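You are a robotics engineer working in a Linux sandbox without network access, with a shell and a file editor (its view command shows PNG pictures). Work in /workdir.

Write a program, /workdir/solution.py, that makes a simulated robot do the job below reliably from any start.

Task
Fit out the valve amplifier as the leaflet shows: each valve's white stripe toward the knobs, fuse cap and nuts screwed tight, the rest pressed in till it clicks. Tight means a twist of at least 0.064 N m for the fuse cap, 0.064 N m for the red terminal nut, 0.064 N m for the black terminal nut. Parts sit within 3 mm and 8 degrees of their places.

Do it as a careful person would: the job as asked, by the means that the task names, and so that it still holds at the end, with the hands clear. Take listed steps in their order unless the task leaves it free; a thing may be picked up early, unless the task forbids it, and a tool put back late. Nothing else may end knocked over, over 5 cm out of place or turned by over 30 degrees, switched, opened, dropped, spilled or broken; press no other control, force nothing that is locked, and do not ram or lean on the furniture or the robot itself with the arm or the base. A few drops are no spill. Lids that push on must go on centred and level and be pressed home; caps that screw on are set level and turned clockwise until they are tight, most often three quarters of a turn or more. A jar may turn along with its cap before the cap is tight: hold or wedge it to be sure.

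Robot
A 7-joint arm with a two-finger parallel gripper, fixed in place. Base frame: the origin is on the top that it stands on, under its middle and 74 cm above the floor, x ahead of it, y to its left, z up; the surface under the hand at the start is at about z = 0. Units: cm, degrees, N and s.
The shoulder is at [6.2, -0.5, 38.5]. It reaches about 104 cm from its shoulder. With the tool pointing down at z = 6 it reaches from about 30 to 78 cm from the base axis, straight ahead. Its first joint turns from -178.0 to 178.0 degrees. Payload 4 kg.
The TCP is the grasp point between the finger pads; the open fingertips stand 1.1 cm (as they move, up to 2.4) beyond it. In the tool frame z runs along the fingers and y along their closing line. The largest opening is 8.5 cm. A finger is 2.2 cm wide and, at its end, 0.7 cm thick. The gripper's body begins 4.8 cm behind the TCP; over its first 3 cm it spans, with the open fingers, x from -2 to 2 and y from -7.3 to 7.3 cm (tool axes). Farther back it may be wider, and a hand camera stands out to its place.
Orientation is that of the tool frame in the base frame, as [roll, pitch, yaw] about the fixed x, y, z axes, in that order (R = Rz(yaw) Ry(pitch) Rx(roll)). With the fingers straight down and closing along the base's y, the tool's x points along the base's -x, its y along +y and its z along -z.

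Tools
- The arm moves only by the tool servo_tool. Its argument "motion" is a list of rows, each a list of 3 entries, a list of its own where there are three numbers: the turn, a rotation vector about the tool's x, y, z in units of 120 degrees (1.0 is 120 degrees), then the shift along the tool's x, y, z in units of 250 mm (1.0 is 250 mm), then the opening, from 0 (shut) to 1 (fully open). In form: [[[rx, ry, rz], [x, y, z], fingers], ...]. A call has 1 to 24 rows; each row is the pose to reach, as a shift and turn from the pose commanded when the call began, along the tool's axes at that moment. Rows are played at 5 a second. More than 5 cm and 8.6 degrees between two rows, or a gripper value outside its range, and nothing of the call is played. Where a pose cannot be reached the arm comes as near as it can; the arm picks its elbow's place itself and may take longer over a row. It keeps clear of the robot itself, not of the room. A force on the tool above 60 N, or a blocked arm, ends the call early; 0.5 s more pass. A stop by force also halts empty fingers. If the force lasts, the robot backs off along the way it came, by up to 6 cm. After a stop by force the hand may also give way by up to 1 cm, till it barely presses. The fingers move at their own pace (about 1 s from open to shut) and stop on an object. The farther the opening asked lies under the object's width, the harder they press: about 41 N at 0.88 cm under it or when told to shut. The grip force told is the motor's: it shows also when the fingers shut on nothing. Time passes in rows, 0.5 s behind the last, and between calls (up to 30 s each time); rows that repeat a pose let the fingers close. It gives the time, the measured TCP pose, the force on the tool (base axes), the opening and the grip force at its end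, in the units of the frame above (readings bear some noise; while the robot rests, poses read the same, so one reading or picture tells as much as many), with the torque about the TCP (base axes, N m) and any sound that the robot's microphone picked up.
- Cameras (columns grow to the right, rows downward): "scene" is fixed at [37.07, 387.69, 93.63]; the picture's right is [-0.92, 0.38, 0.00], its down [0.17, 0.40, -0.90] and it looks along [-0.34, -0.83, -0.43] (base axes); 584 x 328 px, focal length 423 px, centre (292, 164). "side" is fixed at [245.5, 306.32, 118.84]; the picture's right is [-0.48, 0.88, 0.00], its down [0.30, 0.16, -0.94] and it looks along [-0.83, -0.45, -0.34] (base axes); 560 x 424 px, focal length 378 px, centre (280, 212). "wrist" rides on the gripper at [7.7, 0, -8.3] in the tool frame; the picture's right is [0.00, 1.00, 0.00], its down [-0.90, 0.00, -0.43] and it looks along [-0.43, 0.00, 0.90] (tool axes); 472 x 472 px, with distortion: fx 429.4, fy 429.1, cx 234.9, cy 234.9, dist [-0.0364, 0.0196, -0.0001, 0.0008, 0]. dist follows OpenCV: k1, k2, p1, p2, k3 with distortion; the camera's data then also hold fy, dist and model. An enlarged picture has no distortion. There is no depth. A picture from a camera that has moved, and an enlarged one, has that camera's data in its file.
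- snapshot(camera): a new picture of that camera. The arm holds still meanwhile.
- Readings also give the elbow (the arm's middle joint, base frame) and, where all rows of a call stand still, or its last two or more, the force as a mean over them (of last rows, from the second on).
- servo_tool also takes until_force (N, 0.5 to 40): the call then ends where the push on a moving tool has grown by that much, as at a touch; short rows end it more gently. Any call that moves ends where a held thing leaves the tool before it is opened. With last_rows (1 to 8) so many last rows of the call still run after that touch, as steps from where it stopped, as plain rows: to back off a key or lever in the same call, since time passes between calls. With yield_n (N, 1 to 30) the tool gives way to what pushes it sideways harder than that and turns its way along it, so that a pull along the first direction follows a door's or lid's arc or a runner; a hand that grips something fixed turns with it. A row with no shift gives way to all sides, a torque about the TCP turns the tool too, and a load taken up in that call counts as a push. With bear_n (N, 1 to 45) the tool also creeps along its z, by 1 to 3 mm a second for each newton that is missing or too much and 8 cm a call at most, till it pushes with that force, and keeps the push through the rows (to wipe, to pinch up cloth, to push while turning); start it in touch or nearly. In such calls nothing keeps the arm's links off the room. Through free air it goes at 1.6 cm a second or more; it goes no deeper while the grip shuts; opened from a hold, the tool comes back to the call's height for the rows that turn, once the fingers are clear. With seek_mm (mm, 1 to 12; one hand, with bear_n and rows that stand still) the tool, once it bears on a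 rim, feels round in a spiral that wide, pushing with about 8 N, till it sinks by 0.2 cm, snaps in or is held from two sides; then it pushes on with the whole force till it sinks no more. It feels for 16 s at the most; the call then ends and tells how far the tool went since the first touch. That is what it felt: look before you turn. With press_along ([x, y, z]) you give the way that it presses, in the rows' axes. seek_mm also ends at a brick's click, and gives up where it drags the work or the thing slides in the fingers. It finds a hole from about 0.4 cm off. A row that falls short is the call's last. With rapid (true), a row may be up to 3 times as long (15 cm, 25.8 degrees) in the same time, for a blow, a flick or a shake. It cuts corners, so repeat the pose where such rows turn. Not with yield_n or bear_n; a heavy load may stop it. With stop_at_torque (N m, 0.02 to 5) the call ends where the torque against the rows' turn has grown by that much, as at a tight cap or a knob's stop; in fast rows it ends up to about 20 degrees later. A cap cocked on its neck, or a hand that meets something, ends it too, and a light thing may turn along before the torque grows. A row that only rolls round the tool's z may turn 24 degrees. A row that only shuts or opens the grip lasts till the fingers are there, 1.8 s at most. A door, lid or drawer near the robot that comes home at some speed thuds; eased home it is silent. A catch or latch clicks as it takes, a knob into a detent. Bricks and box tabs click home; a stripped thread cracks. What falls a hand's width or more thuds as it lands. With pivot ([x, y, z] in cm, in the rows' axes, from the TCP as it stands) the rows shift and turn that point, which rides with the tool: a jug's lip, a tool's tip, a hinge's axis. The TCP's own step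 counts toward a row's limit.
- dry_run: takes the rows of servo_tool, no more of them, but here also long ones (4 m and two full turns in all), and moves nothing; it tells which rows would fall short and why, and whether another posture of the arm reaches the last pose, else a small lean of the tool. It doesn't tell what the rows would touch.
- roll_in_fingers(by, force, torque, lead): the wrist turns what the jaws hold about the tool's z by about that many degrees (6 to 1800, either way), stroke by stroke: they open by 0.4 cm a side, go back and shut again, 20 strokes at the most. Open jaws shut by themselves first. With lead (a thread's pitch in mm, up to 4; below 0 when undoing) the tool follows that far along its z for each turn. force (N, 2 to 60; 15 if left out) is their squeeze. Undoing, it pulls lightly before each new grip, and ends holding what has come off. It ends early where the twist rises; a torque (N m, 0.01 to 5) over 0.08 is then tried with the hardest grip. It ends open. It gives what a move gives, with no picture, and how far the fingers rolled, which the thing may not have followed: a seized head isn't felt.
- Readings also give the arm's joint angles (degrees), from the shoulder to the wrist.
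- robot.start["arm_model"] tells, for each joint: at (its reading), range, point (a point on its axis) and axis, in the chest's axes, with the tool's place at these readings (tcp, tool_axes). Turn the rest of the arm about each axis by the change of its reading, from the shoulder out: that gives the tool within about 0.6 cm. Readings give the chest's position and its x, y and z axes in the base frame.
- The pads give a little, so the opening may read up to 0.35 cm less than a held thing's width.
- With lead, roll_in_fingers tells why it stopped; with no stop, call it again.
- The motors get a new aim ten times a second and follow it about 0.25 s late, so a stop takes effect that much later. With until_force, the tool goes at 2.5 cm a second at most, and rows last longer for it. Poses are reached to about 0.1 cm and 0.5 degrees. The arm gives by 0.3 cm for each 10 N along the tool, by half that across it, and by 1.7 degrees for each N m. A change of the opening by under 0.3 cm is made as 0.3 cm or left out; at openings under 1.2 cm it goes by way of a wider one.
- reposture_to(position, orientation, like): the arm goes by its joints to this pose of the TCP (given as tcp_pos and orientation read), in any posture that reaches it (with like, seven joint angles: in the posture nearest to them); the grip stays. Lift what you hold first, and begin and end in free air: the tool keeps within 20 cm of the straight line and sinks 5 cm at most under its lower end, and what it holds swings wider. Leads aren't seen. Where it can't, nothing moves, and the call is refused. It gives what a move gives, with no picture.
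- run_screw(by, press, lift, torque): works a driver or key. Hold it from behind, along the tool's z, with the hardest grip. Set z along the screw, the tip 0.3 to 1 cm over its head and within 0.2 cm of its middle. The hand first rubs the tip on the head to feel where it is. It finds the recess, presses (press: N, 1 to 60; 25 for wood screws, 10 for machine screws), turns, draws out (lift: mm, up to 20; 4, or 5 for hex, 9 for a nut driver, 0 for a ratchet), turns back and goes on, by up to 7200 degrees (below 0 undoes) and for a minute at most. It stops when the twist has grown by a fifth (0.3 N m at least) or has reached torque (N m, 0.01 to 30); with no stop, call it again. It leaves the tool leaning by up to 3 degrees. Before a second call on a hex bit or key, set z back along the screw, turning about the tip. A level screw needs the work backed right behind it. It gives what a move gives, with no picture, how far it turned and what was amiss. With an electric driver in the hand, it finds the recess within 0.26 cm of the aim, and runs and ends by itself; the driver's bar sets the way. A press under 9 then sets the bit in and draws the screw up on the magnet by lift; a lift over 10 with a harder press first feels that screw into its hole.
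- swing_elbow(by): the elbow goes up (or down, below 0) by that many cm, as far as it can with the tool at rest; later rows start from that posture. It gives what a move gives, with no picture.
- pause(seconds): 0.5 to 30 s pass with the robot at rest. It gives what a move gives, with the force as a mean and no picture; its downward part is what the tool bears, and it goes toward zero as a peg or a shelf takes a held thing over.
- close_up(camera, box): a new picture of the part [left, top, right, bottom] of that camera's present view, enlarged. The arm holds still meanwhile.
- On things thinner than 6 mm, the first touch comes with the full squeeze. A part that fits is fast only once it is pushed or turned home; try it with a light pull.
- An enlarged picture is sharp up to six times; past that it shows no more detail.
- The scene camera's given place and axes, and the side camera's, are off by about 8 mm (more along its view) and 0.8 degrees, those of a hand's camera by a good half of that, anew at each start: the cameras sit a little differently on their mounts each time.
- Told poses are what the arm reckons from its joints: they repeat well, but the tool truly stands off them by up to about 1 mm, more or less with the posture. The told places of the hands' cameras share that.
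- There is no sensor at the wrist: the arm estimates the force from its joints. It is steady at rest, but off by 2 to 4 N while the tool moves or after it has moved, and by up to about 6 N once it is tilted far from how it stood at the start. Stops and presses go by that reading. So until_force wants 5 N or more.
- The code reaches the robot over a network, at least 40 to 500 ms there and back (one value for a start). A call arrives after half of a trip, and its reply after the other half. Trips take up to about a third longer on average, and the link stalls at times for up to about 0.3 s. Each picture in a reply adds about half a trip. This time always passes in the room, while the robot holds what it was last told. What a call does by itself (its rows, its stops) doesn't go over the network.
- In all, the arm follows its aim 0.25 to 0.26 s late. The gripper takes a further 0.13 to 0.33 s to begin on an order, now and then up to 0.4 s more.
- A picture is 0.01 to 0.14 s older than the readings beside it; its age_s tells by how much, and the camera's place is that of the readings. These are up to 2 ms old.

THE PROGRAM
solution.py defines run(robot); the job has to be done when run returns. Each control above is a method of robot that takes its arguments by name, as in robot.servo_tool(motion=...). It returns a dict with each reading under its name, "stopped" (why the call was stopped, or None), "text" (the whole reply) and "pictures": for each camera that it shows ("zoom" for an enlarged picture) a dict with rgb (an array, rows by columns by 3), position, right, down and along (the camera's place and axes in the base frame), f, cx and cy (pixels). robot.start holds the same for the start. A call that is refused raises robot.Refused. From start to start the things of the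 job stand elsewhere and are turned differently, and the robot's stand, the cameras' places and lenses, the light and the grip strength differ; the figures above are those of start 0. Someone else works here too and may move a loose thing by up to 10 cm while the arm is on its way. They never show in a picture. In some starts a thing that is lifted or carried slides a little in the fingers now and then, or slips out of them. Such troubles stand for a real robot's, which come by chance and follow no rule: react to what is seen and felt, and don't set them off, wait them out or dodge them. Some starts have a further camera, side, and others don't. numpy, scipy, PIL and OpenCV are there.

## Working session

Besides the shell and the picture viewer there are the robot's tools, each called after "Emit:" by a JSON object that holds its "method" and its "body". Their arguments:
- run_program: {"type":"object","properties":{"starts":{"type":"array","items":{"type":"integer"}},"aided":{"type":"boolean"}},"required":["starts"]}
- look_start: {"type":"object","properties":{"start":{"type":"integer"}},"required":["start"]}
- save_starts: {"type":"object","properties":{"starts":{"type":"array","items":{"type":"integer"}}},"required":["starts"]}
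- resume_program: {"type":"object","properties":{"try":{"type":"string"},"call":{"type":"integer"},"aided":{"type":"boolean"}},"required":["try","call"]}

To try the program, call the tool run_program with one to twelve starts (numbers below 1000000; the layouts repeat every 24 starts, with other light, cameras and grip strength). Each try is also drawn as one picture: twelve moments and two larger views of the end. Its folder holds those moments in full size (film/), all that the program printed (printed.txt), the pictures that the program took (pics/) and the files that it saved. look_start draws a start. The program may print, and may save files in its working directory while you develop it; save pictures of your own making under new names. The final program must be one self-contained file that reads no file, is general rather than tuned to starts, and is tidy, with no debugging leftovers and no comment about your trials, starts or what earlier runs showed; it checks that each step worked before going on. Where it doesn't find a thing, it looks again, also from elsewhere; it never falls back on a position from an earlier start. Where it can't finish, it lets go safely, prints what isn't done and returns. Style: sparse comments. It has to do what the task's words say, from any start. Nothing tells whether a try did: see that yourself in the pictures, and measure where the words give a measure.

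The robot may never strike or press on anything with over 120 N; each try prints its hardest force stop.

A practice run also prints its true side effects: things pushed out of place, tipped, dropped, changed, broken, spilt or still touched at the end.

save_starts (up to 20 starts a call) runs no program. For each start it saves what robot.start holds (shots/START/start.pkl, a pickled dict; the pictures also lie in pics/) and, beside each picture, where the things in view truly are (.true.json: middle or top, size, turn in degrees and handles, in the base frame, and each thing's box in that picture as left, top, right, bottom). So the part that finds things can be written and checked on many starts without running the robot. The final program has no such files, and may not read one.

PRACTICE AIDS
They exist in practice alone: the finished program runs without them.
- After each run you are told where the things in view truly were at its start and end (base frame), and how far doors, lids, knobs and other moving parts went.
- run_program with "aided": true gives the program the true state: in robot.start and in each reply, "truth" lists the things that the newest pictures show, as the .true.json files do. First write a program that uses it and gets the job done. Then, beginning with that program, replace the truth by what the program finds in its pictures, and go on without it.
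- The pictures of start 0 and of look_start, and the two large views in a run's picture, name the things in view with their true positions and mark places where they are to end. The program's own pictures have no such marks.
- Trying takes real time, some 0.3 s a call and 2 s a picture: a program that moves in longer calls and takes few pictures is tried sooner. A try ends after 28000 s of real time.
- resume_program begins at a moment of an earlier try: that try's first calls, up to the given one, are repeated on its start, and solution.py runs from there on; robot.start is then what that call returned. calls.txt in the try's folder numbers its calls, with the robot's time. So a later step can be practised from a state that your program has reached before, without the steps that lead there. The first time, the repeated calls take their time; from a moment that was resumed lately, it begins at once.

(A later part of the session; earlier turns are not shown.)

```bash
cd /workdir; sed -n 620,1130p solution.py
```

```text
        height = np.where((b > a) & (b >= c) & (b > .25), b, 0)
        place = t[3:-3] + .25 * (a - c) / np.minimum(a - 2 * b + c, -1e-6)
        best = np.argsort(-height, axis=1)[:, :3]
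        return np.take_along_axis(place, best, 1), np.take_along_axis(height, best, 1)


def outline(view, solids, pose, others, step):
    """The visible edge points of the solids, in their own frame, with their places and normals in the picture."""
    eye = apply(inv(pose), view.eye)
    P, D = map(np.vstack, zip(*[s.edges(eye, step) for s in solids]))
    W = apply(pose, P)
    uv = view.project(W)
    seen = view.holds(uv)
    if seen.any():
        seen[seen] = ~hidden(W[seen], view.eye, [Body(solids, pose), view.hand(), *others])
    along = unit(view.project(apply(pose, P + .01 * D)) - uv)
    return P[seen], uv[seen], along[seen, ::-1] * [1, -1]


def fit_edges(solids, pose, views, pivot, loose, reach, others=(), step=.2):
    """Moves pose till the solids' edges lie on edges in the views.

    loose tells how far it may shift along and turn about the axes of the frame pivot.
    Gives the pose and the share of the visible edge that was met.
    """
    x, loose = np.zeros(6), np.asarray(loose, float)
    own = inv(pivot) @ pose
    share = 0.
    for width in np.geomspace(reach, .06, 4):
        now, found = pivot @ twist(x) @ own, []
        for view in views:
            P, uv, normal = outline(view, solids, now, others, step)
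            if len(P):
                px = view.scale(now[:3, 3])
                found.append((view, P, uv, normal, px, *view.steps_across(uv, normal, max(2, 1.5 * width * px))))
        if sum(len(f[1]) for f in found) < 8:
            return pose, 0.
        for tight in (1, .8, .65, .5):
            poses = pivot @ np.array([twist(x + d) for d in np.vstack([np.zeros(6), np.eye(6) * 1e-3])]) @ own
            H, g, met = np.diag(1 / loose ** 2), -x / loose ** 2, []
            for view, P, uv, normal, px, place, height in found:
                moved = ((view.project(apply(poses, P)) - uv) * normal).sum(-1) / px
                miss = place / px - moved[0][:, None]
                sigma = max(width * tight, .6 / px)
                w = np.minimum(height, 2.5) * np.exp(-.5 * (miss / sigma) ** 2)
                w /= w.sum(1, keepdims=True) + .3
                J = (moved[1:] - moved[0]) * 1e3
                H += (J * w.sum(1)) @ J.T / (4 * sigma ** 2)
                g += J @ (w * miss).sum(1) / (4 * sigma ** 2)
                met.append(((np.abs(miss) < max(.05, 1 / px)) & (height > .4)).any(1))
            x = x + np.linalg.solve(H, g)
            share = np.hstack(met).mean()
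    return pivot @ twist(x) @ own, share


# ---------------------------------------------------------------- the arm

def raised(T, height):
    return frame(np.multiply.outer(height, EZ)) @ T


def between(A, B, steps):
    """Poses in even steps from A (left out) to B, along a straight line."""
    D = inv(A) @ B
    way = np.r_[D[:3, 3], rotvec(D[:3, :3])]
    return [A @ twist(way * k / steps) for k in range(1, steps + 1)]


def agility(J):
    """Falls below 1 near a singular posture, where rows can send the elbow anywhere."""
    return np.sqrt(np.abs(np.linalg.eigvalsh(np.swapaxes(J, 1, 2) @ J)[:, 0])) / .075


class Arm:
    def __init__(self, start):
        model = start["arm_model"]
        chest = frame(start["chest position"], np.array(start["chest axes"]).T)
        self.zero, (self.low, self.high) = np.array(model["at"]), np.array(model["range"]).T
        self.points, self.axes = apply(chest, model["point"]), unit(model["axis"] @ chest[:3, :3].T)
        self.tool = chest @ frame(model["tcp"], Rotation.from_matrix(np.array(model["tool_axes"]).T).as_matrix())
        self.shoulder = np.array([*self.points[0, :2], self.points[1, 2]])
        self.lengths = norm(np.diff([*self.points[1::2], self.tool[:3, 3]], axis=0))

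    def forward(self, q):
        """The tool's pose, and a point and the direction of each joint's axis."""
        R, t, points, axes = np.tile(np.eye(3), (len(q), 1, 1)), 0, [], []
        for point, axis, change in zip(self.points, self.axes, (q - self.zero).T):
            points.append(R @ point + t)
            axes.append(R @ axis)
            R = R @ rot(axis, change)
            t = points[-1] - R @ point
        return frame(t, R) @ self.tool, np.stack(points, 1), np.stack(axes, 1)

    def corrected(self, told, q, offsets):
        """Where the tool truly is, if the joints stand off their readings by offsets."""
        return self.forward(q + offsets)[0] @ inv(self.forward(q)[0]) @ told

    def jacobian(self, q):
        now, points, axes = self.forward(q)
        return now, np.concatenate([np.cross(axes, now[:, None, :3, 3] - points) / 30, axes], 2)

    def follow(self, q, T):
        """The postures that reach T from q with the least change, and whether they are fit for rows."""
        for last in (False, False, False, True):
            now, J = self.jacobian(q)
            D = T[..., :3, :3] @ np.swapaxes(now[:, :3, :3], 1, 2)
            miss = np.hstack([(T[..., :3, 3] - now[:, :3, 3]) / 30,
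                              (D - np.swapaxes(D, 1, 2))[:, [2, 0, 1], [1, 2, 0]] / 2])
            if last:
                return q, (norm(miss) < .005) & (self.slack(q) > 0) & (agility(J) > 1)
            damped = np.swapaxes(J, 1, 2) @ J + 5e-4 * np.eye(6)
            q = q + np.degrees(J @ np.linalg.solve(damped, miss[..., None]))[..., 0]

    def slack(self, q):
        return (np.minimum(q - self.low, self.high - q) - [8, 4, 8, 2, 8, 4, 8]).min(-1)

    def postures(self, T):
        """Postures for the tool poses T, with the index of the pose that each one reaches."""
        upper, fore, hand = self.lengths
        k, swivel = (a.ravel() for a in np.meshgrid(np.arange(len(T)), np.radians(np.arange(-60, 61, 15))))
        wrist = T[k, :3, 3] - hand * T[k, :3, 2] - self.shoulder
        c = np.clip((upper ** 2 + norm(wrist) ** 2 - fore ** 2) / (2 * upper * norm(wrist)), -1, 1)[:, None]
        out = unit(wrist)
        up = unit(EZ - out * out[:, 2:])
        a = c * out + np.sqrt(1 - c * c) * (np.cos(swivel)[:, None] * up + np.sin(swivel)[:, None] * np.cross(up, out))
        q1, q2 = heading(a), angle(a, EZ)
        M = rot(EZ, q1) @ rot(EY, q2)
        b = np.einsum("nji,nj->ni", M, wrist - upper * a)
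        q3, q4 = -heading(b), angle(b, EZ)
        N = np.swapaxes(M @ rot(EZ, -q3) @ rot(EY, q4), 1, 2) @ T[k, :3, :3] @ np.diag([-1, -1, 1])
        q = np.stack([q1, q2, q3, q4, -heading(N[:, :, 2]), angle(N[:, :, 2], EZ), -heading(N[:, 2] * [-1, 1, 1])], 1)
        q = np.vstack([q, q * [1, -1, 1, 1, 1, 1, 1] + [180, 0, 180, 0, 0, 0, 0]])
        q = wrap(np.vstack([q, q * [1, 1, 1, 1, 1, -1, 1] + [0, 0, 0, 0, 180, 0, 180]]))
        keep = (self.slack(q) > -2) & np.tile(np.abs(c[:, 0]) < 1, 4)
        k = np.tile(k, 4)[keep]
        q, good = self.follow(q[keep], T[k])
        return k[good], q[good]

    def strain(self, q):
        """Grows with an elbow that is low or behind the mast, joints near their limits, and a straight wrist."""
        _, points, _ = self.forward(q)
        out = unit(points[:, 5] - self.shoulder)
        elbow = points[:, 3] - self.shoulder
        swivel = angle(elbow - out * (elbow * out).sum(1)[:, None], EZ - out * out[:, 2:])
        behind = (q[:, 0] > 105) | (q[:, 1] < -10)
        straight = 2 * pinch(np.abs(q[:, 5]), 25) + 12 * pinch(agility(self.jacobian(q)[1]), 2.2)
        return (swivel / 45) ** 2 + 3 * behind + pinch(self.slack(q), 12) + straight

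    def balls(self, q):
        """Balls that hold the links."""
        _, points, axes = self.forward(q)
        elbow, wrist = points[:, 3], points[:, 5]
        middles = [elbow + t * (wrist - elbow) for t in (.2, .4, .6, .8)]
        middles += [elbow + t * (self.shoulder - elbow) for t in (.2, .38, .56)]
        middles += [points[:, j] + side * 3.2 * axes[:, j] for j in (3, 5) for side in (-1, 1)]
        return np.stack(middles, 1), np.array([6.] * 7 + [7.] * 2 + [6.] * 2)


class Driver:
    """Moves the robot about the world without touching it."""

    def __init__(self, robot, world):
        self.robot, self.world, self.arm = robot, world, Arm(robot.start)
        self.mount, self.offsets, self.dice, self.whim = np.zeros(6), np.zeros(7), np.random.default_rng(0), 0
        self.note(robot.start)
        self.asked, self.held, self.heard = self.opening, None, ""
        picture = robot.start["pictures"]["wrist"]
        axes = Rotation.from_matrix(np.array([picture["right"], picture["down"], picture["along"]]).T).as_matrix()
        self.camera = self.told_camera = inv(self.told) @ frame(picture["position"], axes)
        self.first = View(picture, self)

    def note(self, reply):
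        self.told = frame(reply["tcp_pos"], Rotation.from_euler("xyz", reply["orientation"], degrees=True).as_matrix())
        self.q, self.opening = np.array(reply["joint angles"], float), reply["opening"]
        self.tool = self.arm.corrected(self.told, self.q[None], self.offsets)[0]
        self.force = np.array(reply["contact_force"])

    def adjust(self, mount, offsets, views):
        self.mount, self.offsets, self.camera = mount, offsets, self.told_camera @ twist(mount)
        for moment in (self, *views):
            moment.tool = self.arm.corrected(moment.told, moment.q[None], offsets)[0]
        for view in views:
            view.pose = view.tool @ self.camera

    def call(self, control, **arguments):
        try:
            return getattr(self.robot, control)(**arguments)
        except self.robot.Refused as refusal:
            raise Blocked(str(refusal)) from None

    def check(self, reply, feeling=False):
        before = self.tool
        self.note(reply)
        sounds, stop = str(reply.get("heard") or ""), reply["stopped"] or ""
        self.heard += sounds
        pressed = [p for p in self.world.parts if p.fast and not p.kind.thread and p.kind is not FUSE]
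        if "pop" in sounds and pressed:
            near = apply(np.array([before, *between(before, self.tool, 8)]), self.load()[0])
            min(pressed, key=lambda p: p.distance(near, 40).min()).fast = False
        if self.held and (self.opening < self.asked + .25 < self.held.width or "left the tool" in stop):
            lost, self.held = self.held, None
            if lost.seat:
                self.world.parts.append(lost)
            else:
                self.world.tumble(lost.kind)
                self.world.fallen = lost.kind, self.tool[:3, 3] * [1, 1, 0]
            raise Trouble(f"the {lost.kind.name} slipped out")
        if "pop" in sounds:
            raise Trouble("a part came loose")
        if stop and not feeling and not any(word in stop for word in ("asked", "left the tool")):
            raise Trouble(stop)
        return bool(stop)

    def motion(self, poses, opening):
        return [[(rotvec(D[:3, :3]) / 120).tolist(), (D[:3, 3] / 25).tolist(), float(np.clip(opening / OPEN, 0, 1))]
                for D in inv(self.tool) @ np.array(poses)]

    def allows(self, poses, opening):
        return "every row is in reach" in self.call("dry_run", motion=self.motion(poses, opening))["text"]

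    def rows(self, poses, **options):
        """Plays poses as steps from the measured pose. Tells whether a stop that was asked for ended the call."""
        reply = self.call("servo_tool", motion=self.motion(poses, self.asked), **options)
        return self.check(reply, feeling="seek_mm" in options)

    def line(self, T, step=3.5, **options):
        D = inv(self.tool) @ T
        count = int(max(norm(D[:3, 3]) / step, norm(rotvec(D[:3, :3])) / 7)) + 1
        return self.rows(between(self.tool, T, min(count, 23)) + [T], **options)

    def settle(self, T):
        for _ in range(3):
            self.line(T)
            D = inv(self.tool) @ T
            if norm(D[:3, 3]) < .05 and norm(rotvec(D[:3, :3])) < .3:
                return

    def grip(self, opening):
        self.asked = opening
        self.rows([self.tool] * 2)

    def gape(self, opening):
        """Sets the empty fingers: higher up if they could touch something here, and not at all if that is no help."""
        shapes = [hand_balls(width) for width in spaced(self.opening, opening, 1).round(1)]

        def roomy(height):
            return all(self.world.room(apply(raised(self.tool, height), P), margins) > .4 for P, margins in shapes)

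        if opening != self.asked:
            self.rise(self.lowest() + next(filter(roomy, range(0, 19, 3)), 0) - .5)
            if roomy(0):
                self.grip(opening)

    def lowest(self):
        return apply(self.tool, self.load()[0])[:, 2].min()

    def load(self):
        """Points on the hand and on what it holds, and the room that they need."""
        P, margins = hand_balls(round(self.opening, 1))
        held = apply(self.held.grasp, self.held.kind.hull) if self.held else P[:0]
        return np.vstack([P, held]), np.r_[margins, np.full(len(held), .3)]

    def arm_room(self, q):
        """The spare room round the links, up to 4 cm, in each of the postures."""
        middles, radii = self.arm.balls(q)
        return self.world.room(middles, radii + 2) + 2

    def room(self, q):
        """The spare room round the hand and what it holds, or half of that round the links, in each of the postures."""
        P, margins = self.load()
        return np.minimum(self.arm_room(q) / 2, self.world.room(apply(self.arm.forward(q)[0], P), margins))

    def rise(self, clear):
        """Goes straight up, as far as the arm can, till all that is on the hand is above the height clear."""
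        q, height = self.q[None], 0
        for step in np.arange(1, clear - self.lowest() + 1):
            q, good = self.arm.follow(q, raised(self.tool, step))
            if step > 2 and not (good[0] and self.arm_room(q)[0] > -.5):
                break
            height = step
        if height:
            self.line(raised(self.tool, height))

    def routes(self, goal, free, rounds):
        """Ways to goal as lists of postures: straight, then over the top, then along two trees grown at random."""
        yield [self.q, goal]
        ends = np.array([self.q, goal])
        for height in (5, 10, 18):
            high, good = self.arm.follow(ends, raised(self.arm.forward(ends)[0], height / 2))
            high, good = self.arm.follow(high, raised(self.arm.forward(ends)[0], height))
            yield from ([self.q, *high[k], goal] for k in ([0], [1], [0, 1]) if good[k].all())
        trees = [[self.q]], [[goal]]
        for n in range(rounds):
            near, far = trees[n % 2], trees[1 - n % 2]
            if n < 300 or n % 4 < 2:
                path = near[self.dice.integers(len(near))]
                step = path[-1] + self.dice.normal(0, self.dice.uniform(4, 25), 7) + unit(far[0][0] - path[-1]) * 15
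            else:
                lure = self.dice.uniform(self.arm.low, self.arm.high)
                path = min(near, key=lambda p: norm(p[-1] - lure))
                step = path[-1] + unit(lure - path[-1]) * 40
            if self.arm.slack(step) > 0 and free(path[-1], step):
                near.append(path + [step])
                other = min(far, key=lambda p: norm(p[-1] - step))
                if free(step, other[-1]):
                    yield (near[-1] + other[::-1])[::1 - n % 2 * 2]

    def route(self, goal, rounds=300):
        ends = np.array([self.q, goal])
        tight, heights = self.room(ends) - .3, self.arm.forward(ends)[0][:, 2, 3]
        floor, ceiling = min(20, *heights) - 1.5, max(55, *heights) + 12
        if tight[1] < -.8:
            return None

        def free(a, b):
            q = spaced(a, b, 2.)
            need, z = np.minimum(1.5, (tight + .03 * norm(q[:, None] - ends)).min(1)), self.arm.forward(q)[0][:, 2, 3]
            return floor < z.min() and z.max() < ceiling and all(
                (self.room(q[k::4]) > need[k::4]).all() for k in range(min(4, len(q))))

        for path in self.routes(goal, free, rounds):
            if all(map(free, path, path[1:])):
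                for k in range(len(path) - 2, 0, -1):
                    if len(path) > 4 and free(path[k - 1], path[k + 1]):
                        del path[k]
                return path[1:]

    def swing(self, goal):
        """Goes straight in joint space, in pieces that bend little. A short piece that is refused is played as rows."""
        stops, refusals = [goal], 0
        for _ in range(80):
            T = self.arm.forward(np.linspace(self.q, stops[-1], 15))[0]
            P, far = T[:, :3, 3], np.abs(stops[-1] - self.q).max()
            even = norm(P - np.linspace(P[0], P[-1], 15)).max() < 12 and P[:, 2].min() > min(P[0, 2], P[-1, 2]) - 3
            if far < .5 or even and self.reposture(T[-1], stops[-1]):
                stops.pop()
            elif far > 15:
                stops.append((self.q + stops[-1]) / 2)
            elif (refusals := refusals + 1) < 5 and self.allows(T[1:], self.asked):
                self.rows(T[1:])
                stops.pop()
            else:
                break
            if not stops:
                return
        raise Blocked("the robot is in its own way")

    def glide(self, goal):
        """Goes the way of a swing, but gently, in rows. The elbow strays meanwhile, so short swings bring it back."""
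        path = spaced(self.q, goal, .5)
        T = self.arm.forward(path)[0]
        D = inv(T[:-1]) @ T[1:]
        pace = np.maximum(np.maximum(norm(D[:, :3, 3]) / 2, norm(rotvec(D[:, :3, :3])) / 6), .5 / 7).cumsum()
        path = np.vstack([path[np.searchsorted(pace, np.arange(1, pace.max(initial=0)))], goal])
        while len(path):
            q, poses = self.q[None], []
            for stop, T in zip(path, self.arm.forward(path[:24])[0]):
                q, good = self.arm.follow(q, T)
                middles, radii = self.arm.balls(q)
                to_wall = (self.world.walls.distance(middles, 20) - radii).min()
                if not good[0] or np.abs(q - stop).max() > 6 or to_wall < 1 + len(poses) / 2:
                    break
                poses.append(T)
            if poses:
                self.rows(self.tool @ inv(self.arm.forward(self.q[None])[0]) @ poses)
            done = max(len(poses), min(3, len(path)))
            self.swing(path[done - 1])
            path = path[done:]

    def reposture(self, T, q):
        try:
            reply = self.call("reposture_to", position=T[:3, 3].tolist(), orientation=euler(T[:3, :3]), like=q.tolist())
        except Blocked:
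            return False
        return not self.check(reply)

    def travel(self, goals):
        """Goes to the first of the postures that can be reached and gives its index."""
        for rounds, (k, goal) in [*product([300], enumerate(goals[:6])), *product([1500], enumerate(goals[:2]))]:
            with suppress(Blocked):
                if stops := self.route(goal, rounds):
                    for stop in stops:
                        (self.glide if self.held else self.swing)(stop)
                    return k
        raise Blocked("no free way there")

    def effort(self, q):
        return self.arm.strain(q) + np.abs(q - self.q) @ [1, 1, 1, 1, .5, .7, .4] / 150

    def picture(self, point=None, span=None):
        """A picture of the whole view, or enlarged to span cm round point."""
        size = np.array(self.first.rgb.shape[1::-1])
        half, middle = size / 2, size / 2
        if point is not None:
            pose = self.tool @ self.camera
            half = np.clip(span / 2 * self.first.f / norm(point - pose[:3, 3]), size / 10, half)
            middle = np.clip(self.first.project(point, pose), half, size - half)
        reply = self.call("close_up", camera="wrist", box=[*(middle - half).tolist(), *(middle + half).tolist()])
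        return View(reply["pictures"]["zoom"], self)

    def aim(self, point, distance, ways, costs=0., rolled=False):
        """Puts the camera at that distance from point, in one of the ways (unit vectors), and gives the way taken."""
        if not self.held:
            self.gape(OPEN)
        right = unit(np.cross(ways, [1, .01, .01]))
        axes = np.stack([right, np.cross(right, ways), -ways], -1)
        eyes = frame(point + distance * ways, axes)[:, None] @ turn(EZ, np.arange(0, 360, 30))
        tools = eyes.reshape(-1, 4, 4) @ inv(self.camera)
        P, margins = self.load()
        roomy = np.nonzero(self.world.room(apply(tools, P[::9]), margins[::9]) > 1)[0]
        k, q = self.arm.postures(tools[roomy])
        k = roomy[k]
        cost = self.effort(q) + 3 * rolled * (angle(tools[k, :3, 1], self.tool[:3, 1]) < 70)
        k //= 12
        patch = np.vstack([point, point + circle(2, 0, 4)])
        others = [b for b in self.world.bodies() if not isinstance(b, Part) or b.distance(point[None])[0] > .3]
        blind = np.array([hidden(patch, point + distance * way, others) @ [20, 4, 4, 4, 4] for way in ways])
        order = np.argsort(cost + (costs + blind)[k])
        batches = (batch[self.room(q[batch]) > 1]
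                   for batch in np.array_split(order, len(order) // 24 + 1) if len(batch))
        for free in islice(filter(len, batches), 3):
            with suppress(Blocked):
                return ways[k[free[self.travel(q[free])]]]
        raise Trouble("no place to look from")


# ---------------------------------------------------------------- the bench

CELL = .4


class Clutter:
    """Low things on the bench that are no parts, as a map of cells."""
    HEIGHT = 2

    def __init__(self, cells):
        self.taken = np.zeros(cells.shape[:2], bool)
        self.origin, self.axes = cells[0, 0], np.array([cells[1, 0], cells[0, 1]]) - cells[0, 0]
        self.mark(self.taken, self.taken)

    def mark(self, taken, free):
        self.taken = binary_opening(self.taken & ~free | taken, np.ones((2, 2)))
        steps = distance_transform_edt(~self.taken) - distance_transform_edt(self.taken)
        self.gap = np.minimum(steps, 40) * CELL - CELL / 2

    def distance(self, P):
        at = (P - self.origin) @ self.axes.T / CELL ** 2
        aside = map_coordinates(self.gap, np.moveaxis(at, -1, 0), order=1, mode="nearest")
        above = P[..., 2] - self.HEIGHT
        return np.minimum(np.maximum(aside, above), 0) + np.hypot(np.maximum(aside, 0), np.maximum(above, 0))


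class World:
    """What is known to stand on the bench. Till the amplifier is found, all of it counts as tall.

    tumbled holds the kinds of part that may lie any way up, fallen the kind and place of one not yet found again.
    vain lists where a grip has failed, and bare tells the cells on which no other things lay at first.
    """

    def __init__(self):
        self.amp = self.leaflet = self.holder = self.clutter = None
        self.wood = self.cells = self.bench = self.open_bench = None
        self.walls, self.parts, self.explored = Body([Block((14, -100, 0), (100, 100, 24))]), [], False
        self.tumbled, self.fallen, self.vain, self.bare = set(), None, [], True

    def furnish(self, amp):
        self.amp, self.leaflet = Body(CHASSIS, amp), Body(LEAFLET, amp @ frame((0, 27.35, 0)))
        self.fence(42, 37)

    def fence(self, right, back):
        """The walls, and the end of the bench where other work lies."""
        amp = self.amp.pose
        self.walls = Body([Block((right, -150, 0), (right + 20, 150, 200)),
                           Block((-150, back, 0), (150, back + 20, 200)),
                           Block((-150, -50, 0), (-62, back, 28))], amp)
        self.cells = apply(amp, lattice(np.arange(-58, 50, CELL), np.arange(-40, 45, CELL))) * [1, 1, 0]
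        self.bench = self.fixed(self.cells + .3 * EZ) > .3
        self.open_bench = self.bench & (overhang(self.cells) < 1)
        self.clutter = Clutter(self.cells)

    def bodies(self, loose=True):
        fixed = [b for b in (STAND, self.walls, self.amp, self.leaflet, self.holder) if b]
        return fixed + [p for p in self.parts if loose or p.seat]

    def distance(self, P, reach, skip=None, floor=True):
        d = np.minimum(P[..., 2] - (0 if self.explored else 11) if floor else np.full(P.shape[:-1], np.inf), reach)
        low, high = np.array([(P[..., k].min(initial=999), P[..., k].max(initial=-999)) for k in range(3)]).T
        for body in self.bodies():
            middle = apply(body.pose, body.centre)
            if body is not skip and norm(np.clip(middle, low, high) - middle) < norm(body.extent) + reach:
                d = np.minimum(d, body.distance(P, reach))
        return d

    def fixed(self, P):
        return np.min([b.distance(P) for b in self.bodies(loose=False) if b is not self.holder], 0)

    def levels(self, P):
        """The height of the top that a thing would rest on at each of the places."""
        z = np.zeros(P.shape[:-1])
        for body in filter(None, (self.holder, self.amp, *(p for p in self.parts if p.seat))):
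            for s in body.solids:
                if s.extent[0] > 1.7 and s.colour != "glass":
                    top = body.pose[2, 3] + s.centre[2] + s.extent[2]
                    z = np.maximum(z, top * (Body([s], body.pose).distance(P * [1, 1, 0] + EZ * (top - .3), .1) < 0))
        return z

    def loose_kinds(self):
        return Counter(kind for kind, _ in STEPS) - Counter(p.kind for p in self.parts if p.seat)

    def tumble(self, kind):
        self.tumbled |= {kind, LOOKALIKES.get(kind, kind)}
```

```bash
cd /workdir; sed -n 1130,1620p solution.py
```

```text
        self.tumbled |= {kind, LOOKALIKES.get(kind, kind)}

    def room(self, P, margins, skip=None):
        return (self.distance(P, np.max(margins) + 2, skip) - margins).min(-1)

    def at(self, x, y, z=0.):
        return apply(self.amp.pose, (x, y, z))


def slanted(slant, headings):
    """Unit vectors that lean from straight up toward the headings."""
    return np.atleast_2d(rot(EZ, headings) @ rot(EY, slant) @ EZ)


def from_above(slant=15):
    ways = np.vstack([EZ, slanted(slant, np.arange(0, 360, 60)), slanted(2 * slant, np.arange(0, 360, 45))])
    return ways, angle(ways, EZ) / 12


def spot_amplifier(view):
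    """The likeliest poses of the amplifier, by the pattern of light and dark on its top."""
    P = lattice(np.arange(-19, 19.1, .5), np.arange(-12, 12.1, .5), DECK - .1)
    pattern = np.full(P.shape[:2], .4, np.float32)
    for solid, shade in zip(CHASSIS, [.65] + [.3] * 2 + [.85] * 5 + [.45] * 2 + [.15]):
        pattern[solid.distance(P + .15 * EZ * (solid is not CHASSIS[0])) < 0] = shade
    pattern = cv2.GaussianBlur(pattern, (0, 0), 1)
    P = lattice(np.arange(-50, 50, .5), np.arange(-50, 50, .5), 6.5)
    blue, middle, found = view.blurred(2)[..., 2], view.onto(view.middle, 0), []
    for yaw in range(0, 360, 3):
        T = frame(middle, rot(EZ, yaw))
        uv = view.project(apply(T, P))
        flat = np.where(view.holds(uv), view.sample(blue, uv), np.median(blue))
        grain = np.float32(np.indices(flat.shape).sum(0) % 2 * 6)
        match = cv2.matchTemplate(flat + grain, pattern, cv2.TM_CCOEFF_NORMED)
        _, best, _, (x, y) = cv2.minMaxLoc(match)
        found.append((best, T @ frame(P[y + 24, x + 38] * [1, 1, 0])))
    return [T for _, T in sorted(found, key=lambda f: -f[0])[:4]]


def socket_marks(view, amp, reach):
    """The middles of the free sockets, in the amplifier's frame and as their holes show in the picture."""
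    marks = []
    for holes in HOLES.reshape(-1, 4, 3):
        P = apply(amp, holes)
        uv, px = view.project(P), view.scale(P[0])
        if view.holds(uv, (reach + .5) * px).all() and not hidden(P, view.eye, [view.hand()]).any():
            grey = np.log(np.float32(view.rgb).mean(-1) + 10)
            dark = cv2.GaussianBlur(grey, (0, 0), .4 * px) - cv2.GaussianBlur(grey, (0, 0), .13 * px)
            shift = np.zeros(2)
            for span in (reach * px, .1 * px):
                shifts = shift + lattice(*[np.linspace(-span, span, 31)] * 2)[..., :2].reshape(-1, 2)
                depth = view.sample(dark, uv + shifts[:, None])
                best = (depth.mean(1) + depth.min(1)).argmax() if span > .1 * px else depth.mean(1).argmax()
                shift = shifts[best]
            if depth[best].min() > .08:
                marks.append((holes.mean(0), view.project(P.mean(0)) + shift))
    return marks


def find_amplifier(drive):
    """Its pose, and the view that shows it."""
    for x, y in ((33, 3), (45, 22), (40, -15), (55, 0), (22, 32)):
        drive.aim(np.array([x, y, 6.]), 55, *from_above())
        view = drive.picture()
        for pose in spot_amplifier(view):
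            pose, share = fit_edges(CHASSIS, pose, [view], pose, [2, 2, .01, .01, .01, 4], 1.2, step=.4)
            if share > .4 and len(socket_marks(view, pose, .4)) >= 2:
                return pose, view
    raise Trouble("the amplifier isn't in sight")


def fit_mount(drive, views, reach):
    """Fits the camera's mount, the joints' zeros and the amplifier to the sockets. Tells how many views show any."""
    amp = drive.world.amp
    shots = [(view, *map(np.array, zip(*marks))) for view in views if (marks := socket_marks(view, amp.pose, reach))]
    if not shots:
        return 0
    told, q = np.array([view.told for view, _, _ in shots]), np.array([view.q for view, _, _ in shots])

    def posed(x):
        return amp.pose @ twist([*x[13:16], 0, 0, x[16]])

    def misses(x):
        out = [x[:6] / [.4, .4, .7, .5, .5, .5], x[6:13] / .07, x[13:] / 2, [posed(x)[2, 3] / .04]]
        for (view, P, uv), eye in zip(shots, drive.arm.corrected(told, q, x[6:13]) @ drive.told_camera @ twist(x[:6])):
            W = apply(posed(x), P)
            miss = (view.project(W, eye) - uv) / view.scale(W[0])
            out += [(miss - miss.mean(0)).ravel() / .015, miss.mean(0) / .025]
        return np.hstack(out)

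    x = least_squares(misses, np.r_[drive.mount, drive.offsets, np.zeros(4)], loss="soft_l1", f_scale=2).x
    amp.pose = posed(x)
    drive.adjust(x[:6], x[6:13], views)
    return len(shots)


def calibrate(drive, views):
    for x, distance, slant, way in ((0, 30, 0, 0), (-3, 28, 30, 200), (0, 22, 20, 70), (6, 20, 8, 180),
                                    (-3, 18, 5, 0), (-5, 21, 25, 250), (-7, 19, 25, 180)):
        fit_mount(drive, views, 1.5 if len(views) < 4 else .6)
        ways = slanted(slant, way + heading(drive.world.amp.pose[:3, 0]) + np.array([0, 30, -30, 60, -60]))
        with suppress(Trouble):
            drive.aim(drive.world.at(x, -.4, 7), distance, ways, np.arange(5) * .2, rolled=True)
            views.append(drive.picture())
    if fit_mount(drive, views, .6) < 4:
        raise Trouble("the sockets aren't in sight")


def pictures_of(drive, places, ways, costs):
    """Pictures of places, each given by its x and y in the amplifier's frame and the distance to look from."""
    views = []
    for *place, distance in places:
        with suppress(Trouble):
            x, y = place + drive.dice.uniform(-4, 4, 2) * drive.world.explored
            drive.aim(drive.world.at(x, y, 2), distance, ways, costs)
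            views.append(drive.picture())
    return views


def survey(drive):
    """Pictures of the whole bench: from above, and aslant, which shows upright parts best. No two rounds are alike."""
    above = [(4, 12, 40), (28, 22, 38), (32, 4, 34), (31, -17, 34), (12, -9, 34), (-8, -18, 36), (-27, -23, 38),
             (-46, -16, 38), (-27, -2, 36), (-49, 4, 36), (-45, 23, 38), (-26, 23, 38), (-12, 13, 30)]
    aslant = [(-34, 12, 42), (-38, 0, 38), (-28, -16, 40), (30, 18, 40), (28, -6, 38)]
    ways = slanted(45, np.arange(0, 360, 30))
    costs = angle(ways, -drive.world.amp.pose[:3, 1]) / 60
    return pictures_of(drive, above, *from_above()) + pictures_of(drive, aslant, ways, costs)


# ---------------------------------------------------------------- finding the parts

def wood_shade(views, world):
    P = apply(world.amp.pose, lattice(np.arange(-50, 40.), np.arange(-30, 34.)).reshape(-1, 3))
    seen = []
    for view in views:
        view.shut_out(world.bodies())
        row, column, shows = view.read(P)
        seen.append(view.shades()[row[shows], column[shows]])
    return np.median(np.vstack(seen), 0)


def rating(views, P):
    """The evidence for each colour at the points, as a mean over the views that show them, and how many do."""
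    total, count = np.zeros(P.shape[:-1] + (len(COLOURS),)), np.zeros(P.shape[:-1])
    for view in views:
        row, column, shows = view.read(P)
        total[shows] += view.evidence[row[shows], column[shows]]
        count += shows
    return total / np.maximum(count, 1)[..., None], count


def likeness(skin, poses, views):
    """How well the colours of a skin show at each of the poses, from -1 to 1."""
    total, weight = np.zeros(len(poses)), np.full(len(poses), skin.weights.sum() / 30)
    middles = apply(poses, skin.middle)
    for view in views:
        near = view.holds(view.project(middles), -2 * view.scale(middles)[:, None])
        if near.any():
            W = apply(poses[near], skin.points)
            N, back = skin.normals @ np.swapaxes(poses[near, :3, :3], 1, 2), unit(view.eye - W)
            facing = (N * back).sum(-1)
            row, column, shows = view.read(W)
            w = skin.weights * np.maximum(facing - .3, 0) * shows
            if skin.shiny:
                w *= np.where(2 * facing * N[..., 2] < back[..., 2], .03, 1)
            total[near] += (w * view.evidence[row, column, skin.paint]).sum(1)
            weight[near] += w.sum(1)
    return total / weight


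def climb(skin, pose, views, step, swing):
    """Shifts and turns pose on the bench till the skin shows best; swing is degrees for each cm of step."""
    moves = np.array([twist([x, y, 0, 0, 0, 0]) for x in (0, -1, 1) for y in (0, -1, 1)])
    while step > .1:
        pivot = frame(apply(pose, skin.middle))
        spins = turn(EZ, step * swing * np.array([0, -1, 1] if swing else [0]))
        tries = (pivot @ frame(step * moves[:, None, :3, 3]) @ spins @ inv(pivot) @ pose).reshape(-1, 4, 4)
        scores = likeness(skin, tries, views)
        best = scores.argmax()
        if scores[best] < scores[0] + .003:
            step /= 2
        pose = tries[best]
    return pose, scores[best]


def candidates(kind, tilt, cells, views, world):
    """Likely poses of a part that stands (tilt 0 or 180) or lies (90) on one of the cells."""
    rest = kind.rest(tilt)
    colours = [kind.solids[0].colour] if tilt == 90 else kind.colours
    keys = [EZ * apply(rest, kind.solids[0].centre if tilt == 90 else EZ * kind.height * (.15 if tilt else .85))[2]]
    keys += list(circle(.8 * kind.radius, kind.height, 3)) if kind is SHIELD and tilt != 90 else []
    cells = cells[::2, ::2] if kind.radius > 1.4 else cells
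    columns = [COLOURS.index(colour) for colour in colours]
    cells = cells[np.max([rating(views, cells + key)[0][..., columns] for key in keys], (0, -1)) > .1]
    spins = np.arange(0, 360, 20) if tilt == 90 else np.arange(0, 1 if kind.round else 90, 15)
    poses = (frame(cells)[:, None] @ turn(EZ, spins) @ rest).reshape(-1, 4, 4)
    if len(poses):
        core = apply(poses, np.outer([.2, .5, .8], EZ * kind.height))
        poses = poses[world.fixed(core).min(1) > min(.3 * kind.radius, .12 * kind.height)]
    scores = np.hstack([likeness(kind.skin, some, views) for some in np.array_split(poses, len(poses) // 1500 + 1)])
    found = []
    while len(found) < 6 and len(poses) and scores.max() > -.1:
        pose = poses[scores.argmax()]
        found.append(Part(kind, *climb(kind.skin, pose, views, .5, 12 * (len(spins) > 1))))
        scores[norm(apply(poses, kind.solids[0].centre) - apply(pose, kind.solids[0].centre)) < 1.6 * kind.radius] = -1
    return [p for p in found if world.fixed(apply(p.pose, kind.hull)).min() > -.8]


def explain(views, body, colours=True):
    """The pixels that a body covers are no longer evidence for those colours."""
    for view in views:
        for s in body.solids:
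            mask = view.silhouette(apply(body.pose, s.hull(.8)), .12 * view.scale(body.pose[:3, 3]))
            view.evidence[mask] = np.where(colours, -.01, view.evidence[mask])


def detect(views, floor, seen, world, known):
    """The parts on the seen points of floor. The one that explains the most hides its pixels from the rest."""
    def judge(part):
        part.score = likeness(part.kind.skin, part.pose[None], views)[0] + .2 * (part in known) + .2 * part.checked

    def places(kind):
        usual = () if kind is FUSE else (0, 90) if kind.round and kind.height > 4 else (0,)
        where = seen & (world.bench if kind in world.tumbled else world.open_bench)
        bench, bare = (np.where((where & free)[..., None], world.cells, -1000) for free in (True, world.bare))
        if kind not in world.tumbled:
            return product(usual, [bench])
        tops = np.where(seen[..., None] & (floor[..., 2:] > 0), floor, -1000)
        tilts = (90,) if kind is FUSE else (0, 90) if kind.keyed else (0, 90, 180) if kind.round else (0,)
        return [(tilt, cells) for tilt in tilts for cells in (bench if tilt in usual else bare, tops)]

    def lacking(part):
        return sum(p.kind is part.kind for p in world.parts + parts) < sum(kind is part.kind for kind, _ in STEPS)

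    parts, found = [], []
    for tall in (True, False):
        found += [part for kind in world.loose_kinds() if (kind.height > 4) == tall
                  for tilt, cells in places(kind) for part in candidates(kind, tilt, cells, views, world)]
        found += [p for p in known if (p.kind.height > 4) == tall]
        for p in found:
            judge(p)
        while likely := [p for p in found if p.score > .3 and (lacking(p) or not tall)]:
            best = max(likely, key=lambda p: p.score * p.kind.skin.area ** .25 * (1 if lacking(p) else .6))
            parts.append(best)
            explain(views, best)
            found = [p for p in found if p is not best and best.distance(apply(p.pose, p.kind.hull)).min() > -.5]
            for p in found:
                if norm(p.middle - best.middle) < 20:
                    judge(p)
    return parts


def find_fixtures(world, views):
    """Places the walls, the leaflet and the valve holder, which stand round the amplifier."""
    amp = world.amp.pose
    ends = []
    for strip in (lattice(np.arange(-15, 30.), np.arange(30, 70, .25))[..., [1, 0, 2]],
                  lattice(np.arange(-50, -25.), np.arange(25, 65, .25))):
        rates, count = rating(views, apply(amp, strip))
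        wooden = np.where(count > 0, rates[..., -1], -.2).mean(1)
        ends.append(strip[np.cumsum(wooden).argmax(), 0])
    world.fence(ends[0][0] + .4, ends[1][1] + .4)
    pose = world.leaflet.pose
    tries = [fit_edges(LEAFLET[:1], pose @ frame((x, y, 0)), views, pose, [1.5, 1.5, .01, .01, .01, 3], .8, step=.7)
             for x in (0, -2, 2) for y in (0, -1.5)]
    world.leaflet.pose = max(tries, key=lambda t: t[1])[0]


def expect_fuse(world):
    """The fuse is too thin to be found upright from afar, so its pit in the holder is always worth a close look."""
    if world.holder and not any(p.kind is FUSE and (p.seat or not p.lying) for p in world.parts):
        world.parts.append(Part(FUSE, world.holder.pose @ frame(FUSE_PIT), 1))


def find_holder(world, views):
    """Finds the holder by its pits, which are dark spots in wood."""
    dark, count = np.zeros((2, *world.open_bench.shape))
    for view in views:
        grey, px = view.shades()[..., 0], view.f / view.eye[2]
        row, column, shows = view.read(world.cells + 1.6 * EZ)
        spots = cv2.GaussianBlur(grey, (0, 0), 1.5 * px) - cv2.GaussianBlur(grey, (0, 0), .4 * px)
        dark += shows * spots[row, column]
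        count += shows
    wooden = cv2.blur(np.float32(rating(views, world.cells + 1.6 * EZ)[0][..., -1] > 0), (11, 11))
    dark = np.sqrt(np.maximum(dark, 0) / np.maximum(count, 1)) * world.open_bench * (wooden > .5)
    best = 0, None
    for yaw in range(-60, 61, 3):
        shifts = np.int32((PITS @ rot(EZ, yaw).T / CELL).round())
        score = sum(np.roll(dark, (-y, -x), (0, 1)) for x, y, _ in shifts)
        if score.max() > best[0]:
            best = score.max(), frame(world.cells.reshape(-1, 3)[score.argmax()], world.amp.pose[:3, :3] @ rot(EZ, yaw))
    if best[0] > 1.2:
        pose, share = fit_edges(HOLDER, best[1], views, best[1], [.6, .6, .003, .01, .01, 3], .6, world.parts, .4)
        if share > .25:
            world.holder = Body(HOLDER, pose)
            expect_fuse(world)


def rate(world, views):
    for view in views:
        view.shut_out([body for body in world.bodies(loose=False) if body is not world.holder])
        view.weigh(world.wood)
    explain(views, Body(CHASSIS[1:3] + CHASSIS[10:], world.amp.pose))
    explain(views, Body(CHASSIS[3:10], world.amp.pose), COLOURLESS)
    if world.holder:
        explain(views, Body(HOLDER[1:], world.holder.pose))


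def find_clutter(world, views, seen):
    """Marks the cells that show neither wood nor a part. Those in doubt stay as they were."""
    low = world.cells + .8 * EZ
    total, count = np.zeros((2, *seen.shape))
    for view in views:
        row, column, shows = view.read(low)
        total += shows * np.minimum(-view.evidence[..., -1], 2 * view.contrast() - 2).clip(-1)[row, column]
        count += shows
    odd = np.where(world.distance(low, 1, floor=False) < .4, -1, seen * total / np.maximum(count, 1))
    world.clutter.mark(taken=odd > .1, free=odd < -.4)


def rescan(world, views, middle, radius):
    """Brings the loose parts and the clutter round middle up to date."""
    rate(world, views)
    known = [p for p in world.parts if not p.seat and (p.kind is not FUSE or p.lying)
             and norm((p.middle - middle)[:2]) < radius and rating(views, p.middle[None] + EZ * p.kind.radius)[1][0]]
    world.parts = [p for p in world.parts if p not in known]
    for part in world.parts:
        explain(views, part)
    floor = world.cells + world.levels(world.cells)[..., None] * EZ
    seen = (rating(views, floor + EZ)[1] > 0) & (norm(world.cells - middle * [1, 1, 0]) < radius + 5)
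    found = detect(views, floor, seen, world, known)
    world.parts += [f for f in found if all(p.distance(f.middle[None])[0] > .3 for p in world.parts)]
    find_clutter(world, views, seen & world.open_bench)


# ---------------------------------------------------------------- close looks

def refit(world, part, views, shift, lift, tip):
    """Fits the part's edges; it may shift along the bench, lift from it and tip by about so much."""
    loose = [shift, shift, lift, tip, tip, .01 if part.kind.round and not part.lying else 12 * shift]
    others = [b for b in world.bodies()
              if b is not part and b is not world.walls and b.distance(part.middle[None], 15) < 15]
    others = [b for b in others if not isinstance(b, Part) or norm(b.middle - part.middle) > 1]
    pivot, step = frame(part.middle), np.clip(part.kind.radius / 8, .08, .25)
    reach = min(shift, .6 * part.kind.radius)
    part.pose, share = fit_edges(part.solids, part.pose, views, pivot, loose, reach, others, step)
    return share


def measure(world, part, views):
    """Fits the part freely and then, if it seems to rest on a level top, as resting there."""
    kind = part.kind
    share = refit(world, part, views, .5, .5, 3 if kind.height > 4 and kind.round or kind in world.tumbled else .01)
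    rest = Part(kind, part.levelled())
    levels = [0, 1.6, DECK, *world.levels(part.middle[None])] + [.4] * (kind.keyed and not part.lying)
    level = min(levels, key=lambda z: abs(z - rest.bottom))
    askew = norm(rotvec(rest.pose[:3, :3].T @ part.pose[:3, :3]))
    if abs(level - rest.bottom) < .3 and askew < (3 if kind.height > 4 else 8):
        part.pose = raised(rest.pose, level - rest.bottom)
        share = refit(world, part, views, .15, .02, .5 if kind.keyed and part.lying else .01)
    return share


def look_at(drive, point, along=None):
    """Views of a place from above and aslant, the second along a line if one is given. Under the plate both are low."""
    ways = slanted(50, np.arange(0, 360, 15))
    costs = 0 if along is None else (90 - np.abs(angle(ways * [1, 1, 0], along) - 90)) / 8
    options = [from_above(),
               (np.vstack([ways, unit(ways + .45 * EZ)]), np.r_[costs + np.zeros(24), costs + np.full(24, 2)])]
    if overhang(point) > .5:
        turns = np.arange(-60, 61, 15)
        options = [(np.vstack([slanted(slant, heading(point) + side + turns) for slant in (64, 56, 48)]),
                    np.add.outer([0, .5, 2], np.abs(turns) / 10).ravel()) for side in (-30, 30)]
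    views = []
    for ways, costs in options:
        for distance in (24, 36):
            with suppress(Trouble):
                drive.aim(point, distance, ways, costs)
                views.append(drive.picture(point, 19))
                break
    if views:
        rescan(drive.world, views, point, 5)
    return views


def hollowness(kind, pose, view, wood):
    """Over 1 if the end that is the part's bottom in that pose shows a dark hollow."""
    (hollow, rim, contrast), grey = kind.mouth, view.shades()[..., 0]
    if rim:
        inner, outer = (view.sample(grey, view.project(apply(pose, circle(kind.radius * share, 0, 24))))
                        for share in (hollow, rim))
        return (np.median(outer) - np.percentile(inner, 35)) / contrast
    # With a rim too thin to show, the inner walls tell: they differ in light, and one is nearly black.
    face = lattice(*[np.linspace(-hollow, hollow, 23) * half for half in kind.solids[0].half[:2]])
    darkest, lightest = np.percentile(view.sample(grey, view.project(apply(pose, face))), [10, 90])
    return (wood[0] + lightest - 2 * darkest) / contrast


def find_mouth(drive, part, views):
    """Looks for the open end of a part, from more sides if need be, and makes that its bottom."""
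    middle = frame(EZ * part.kind.height / 2)
    turns = [turn(EY, 0), turn(EY, 180)]
    turns += [turn(axis, a) for axis in (EX, EY) for a in (90, -90) if not part.kind.round]
    poses = [part.pose @ middle @ T @ inv(middle) for T in turns]
    ways = np.vstack([slanted(slant, np.arange(0, 360, 15)) for slant in (35, 55)])
    others = [b for b in drive.world.bodies() if b is not part]
    for looks_left in (3, 2, 1, 0):
        facing = [[v for v in views if unit(v.eye - T[:3, 3]) @ T[:3, 2] < -.35
                   and not hidden(T[None, :3, 3], v.eye, others)[0]] for T in poses]
        depths = [np.mean([hollowness(part.kind, T, v, drive.world.wood) for v in some] or [0])
                  for T, some in zip(poses, facing)]
        unseen = [T for T, some in zip(poses, facing) if not some]
        if max(depths) > 1 or len(unseen) < 2 or not looks_left:
            break
        with suppress(Trouble):
            drive.aim(part.middle, 24, ways, -4 * sum(np.clip(-ways @ T[:3, 2], .3, .55) / .25 for T in unseen))
            views.append(drive.picture(part.middle, 19))
    part.pose = unseen[0] if max(depths) <= 1 and unseen else poses[np.argmax(depths)]


def stripe_angle(part, view):
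    """Where round its axis a valve's stripe shows, as a turn from where it is thought to be."""
    turns = np.arange(-180, 180.)
    out = rot(EZ, turns) @ -EY
    P = apply(part.pose, out[:, None] * (part.solids[0].r[0] + .02) + np.outer(np.linspace(1.5, 3.2, 9), EZ))
    white = np.median(np.log(view.sample(np.float32(view.rgb), view.project(P))[..., :2].min(-1) + 10), 1)
    facing = angle(out, apply(inv(part.pose), view.eye) * [1, 1, 0])
    core = np.mean([np.roll(white, k) for k in range(-3, 4)], 0)
    rise = np.where(facing < 62, core - np.maximum(np.roll(core, 13), np.roll(core, -13)), 0)
    if rise.max() > .3:
        near = (rise.argmax() + np.arange(-13, 14)) % 360
        weights = np.clip(white[near] - (core[near[13]] - .6 * rise.max()), 0, .3 * rise.max())
        return turns[near[13]] + np.average(np.arange(-13, 14), weights=weights), facing[near[13]]


def find_stripe(drive, part, views):
    """Walks round an upright valve till its stripe shows from the front, and turns its frame to match.

    If no stripe shows, it is thought to be on the side that couldn't be seen.
    """
    base, headings = apply(part.pose, 2.4 * EZ), np.arange(0, 360, 15)
    view, seen, hint = views[-1], [], None
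    for _ in range(6):
        seen.append(heading(view.eye - base))
        copy = Part(part.kind, part.pose)
        refit(drive.world, copy, [view], .1, .05, .01)
        if found := stripe_angle(copy, view):
            part.pose = part.pose @ turn(EZ, found[0])
            if found[1] < (25 if hint is None else 45):
                part.keyed = True
                return
            hint = heading(-part.pose[:3, 1])
        if hint is None:
            unseen = np.abs(wrap(headings[:, None] - seen)).min(1)
            part.pose = part.pose @ turn(EZ, headings[unseen.argmax()] - heading(-part.pose[:3, 1]))
            costs = -np.minimum(unseen, 110) / 15
        else:
            costs = np.abs(wrap(headings - hint)) / 8
        try:
            drive.aim(base, 22, np.vstack([slanted(55, headings), slanted(40, headings)]), np.r_[costs, costs + 1.5])
        except Trouble:
            return
        view = drive.picture(part.middle, part.kind.height + 2)


def likeliest(world, part, views, any_way_up):
    """The best fit among the parts and poses that look much the same from afar, and the share of its edges met."""
    foot = frame(part.middle * [1, 1, 0] + EZ * world.levels(part.middle[None]))
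    kinds = [part.kind] + [kind for kind in world.loose_kinds() if kind is LOOKALIKES.get(part.kind)]
    rivals = []
    for kind in kinds:
        poses = [part.pose]
        if any_way_up and (kind.height < 3 or not kind.round):
            yaws = np.arange(0, 180, 30) if kind.round else heading(part.pose[:3, 2 * part.lying]) + np.array([0, 90])
            poses += [foot @ turn(EZ, yaw) @ kind.rest(tilt) for tilt, yaw in [(0, yaws[0]), *product([90], yaws)]]
        rivals += [Part(kind, T @ turn(EZ, spin), part.score) for T in poses
                   for spin in ((0,) if kind.round else (0, 90))]
    shares = [measure(world, rival, views) for rival in rivals]
    if any_way_up and max(shares) < .7 and not part.kind.keyed:
        # It may lean on something.
        if part.kind.round:
            middles, spins, shift = {tuple(p.middle) for p in (part, rivals[np.argmax(shares)])}, (0,), .7
        else:
            middles, spins, shift = [part.middle + .7 * EZ], (0, 30, 60), 1.5
        for kind, middle, tilt, yaw, spin in product(kinds, middles, (20, 45, 70), range(0, 360, 40), spins):
            pose = frame(middle, rot(EZ, yaw) @ rot(EY, tilt) @ rot(EZ, spin)) @ frame(-EZ * kind.height / 2)
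            rivals.append(Part(kind, pose, part.score))
            shares.append(refit(world, rivals[-1], views, shift, shift, 15) - .1)
    return rivals[np.argmax(shares)], max(shares)
```

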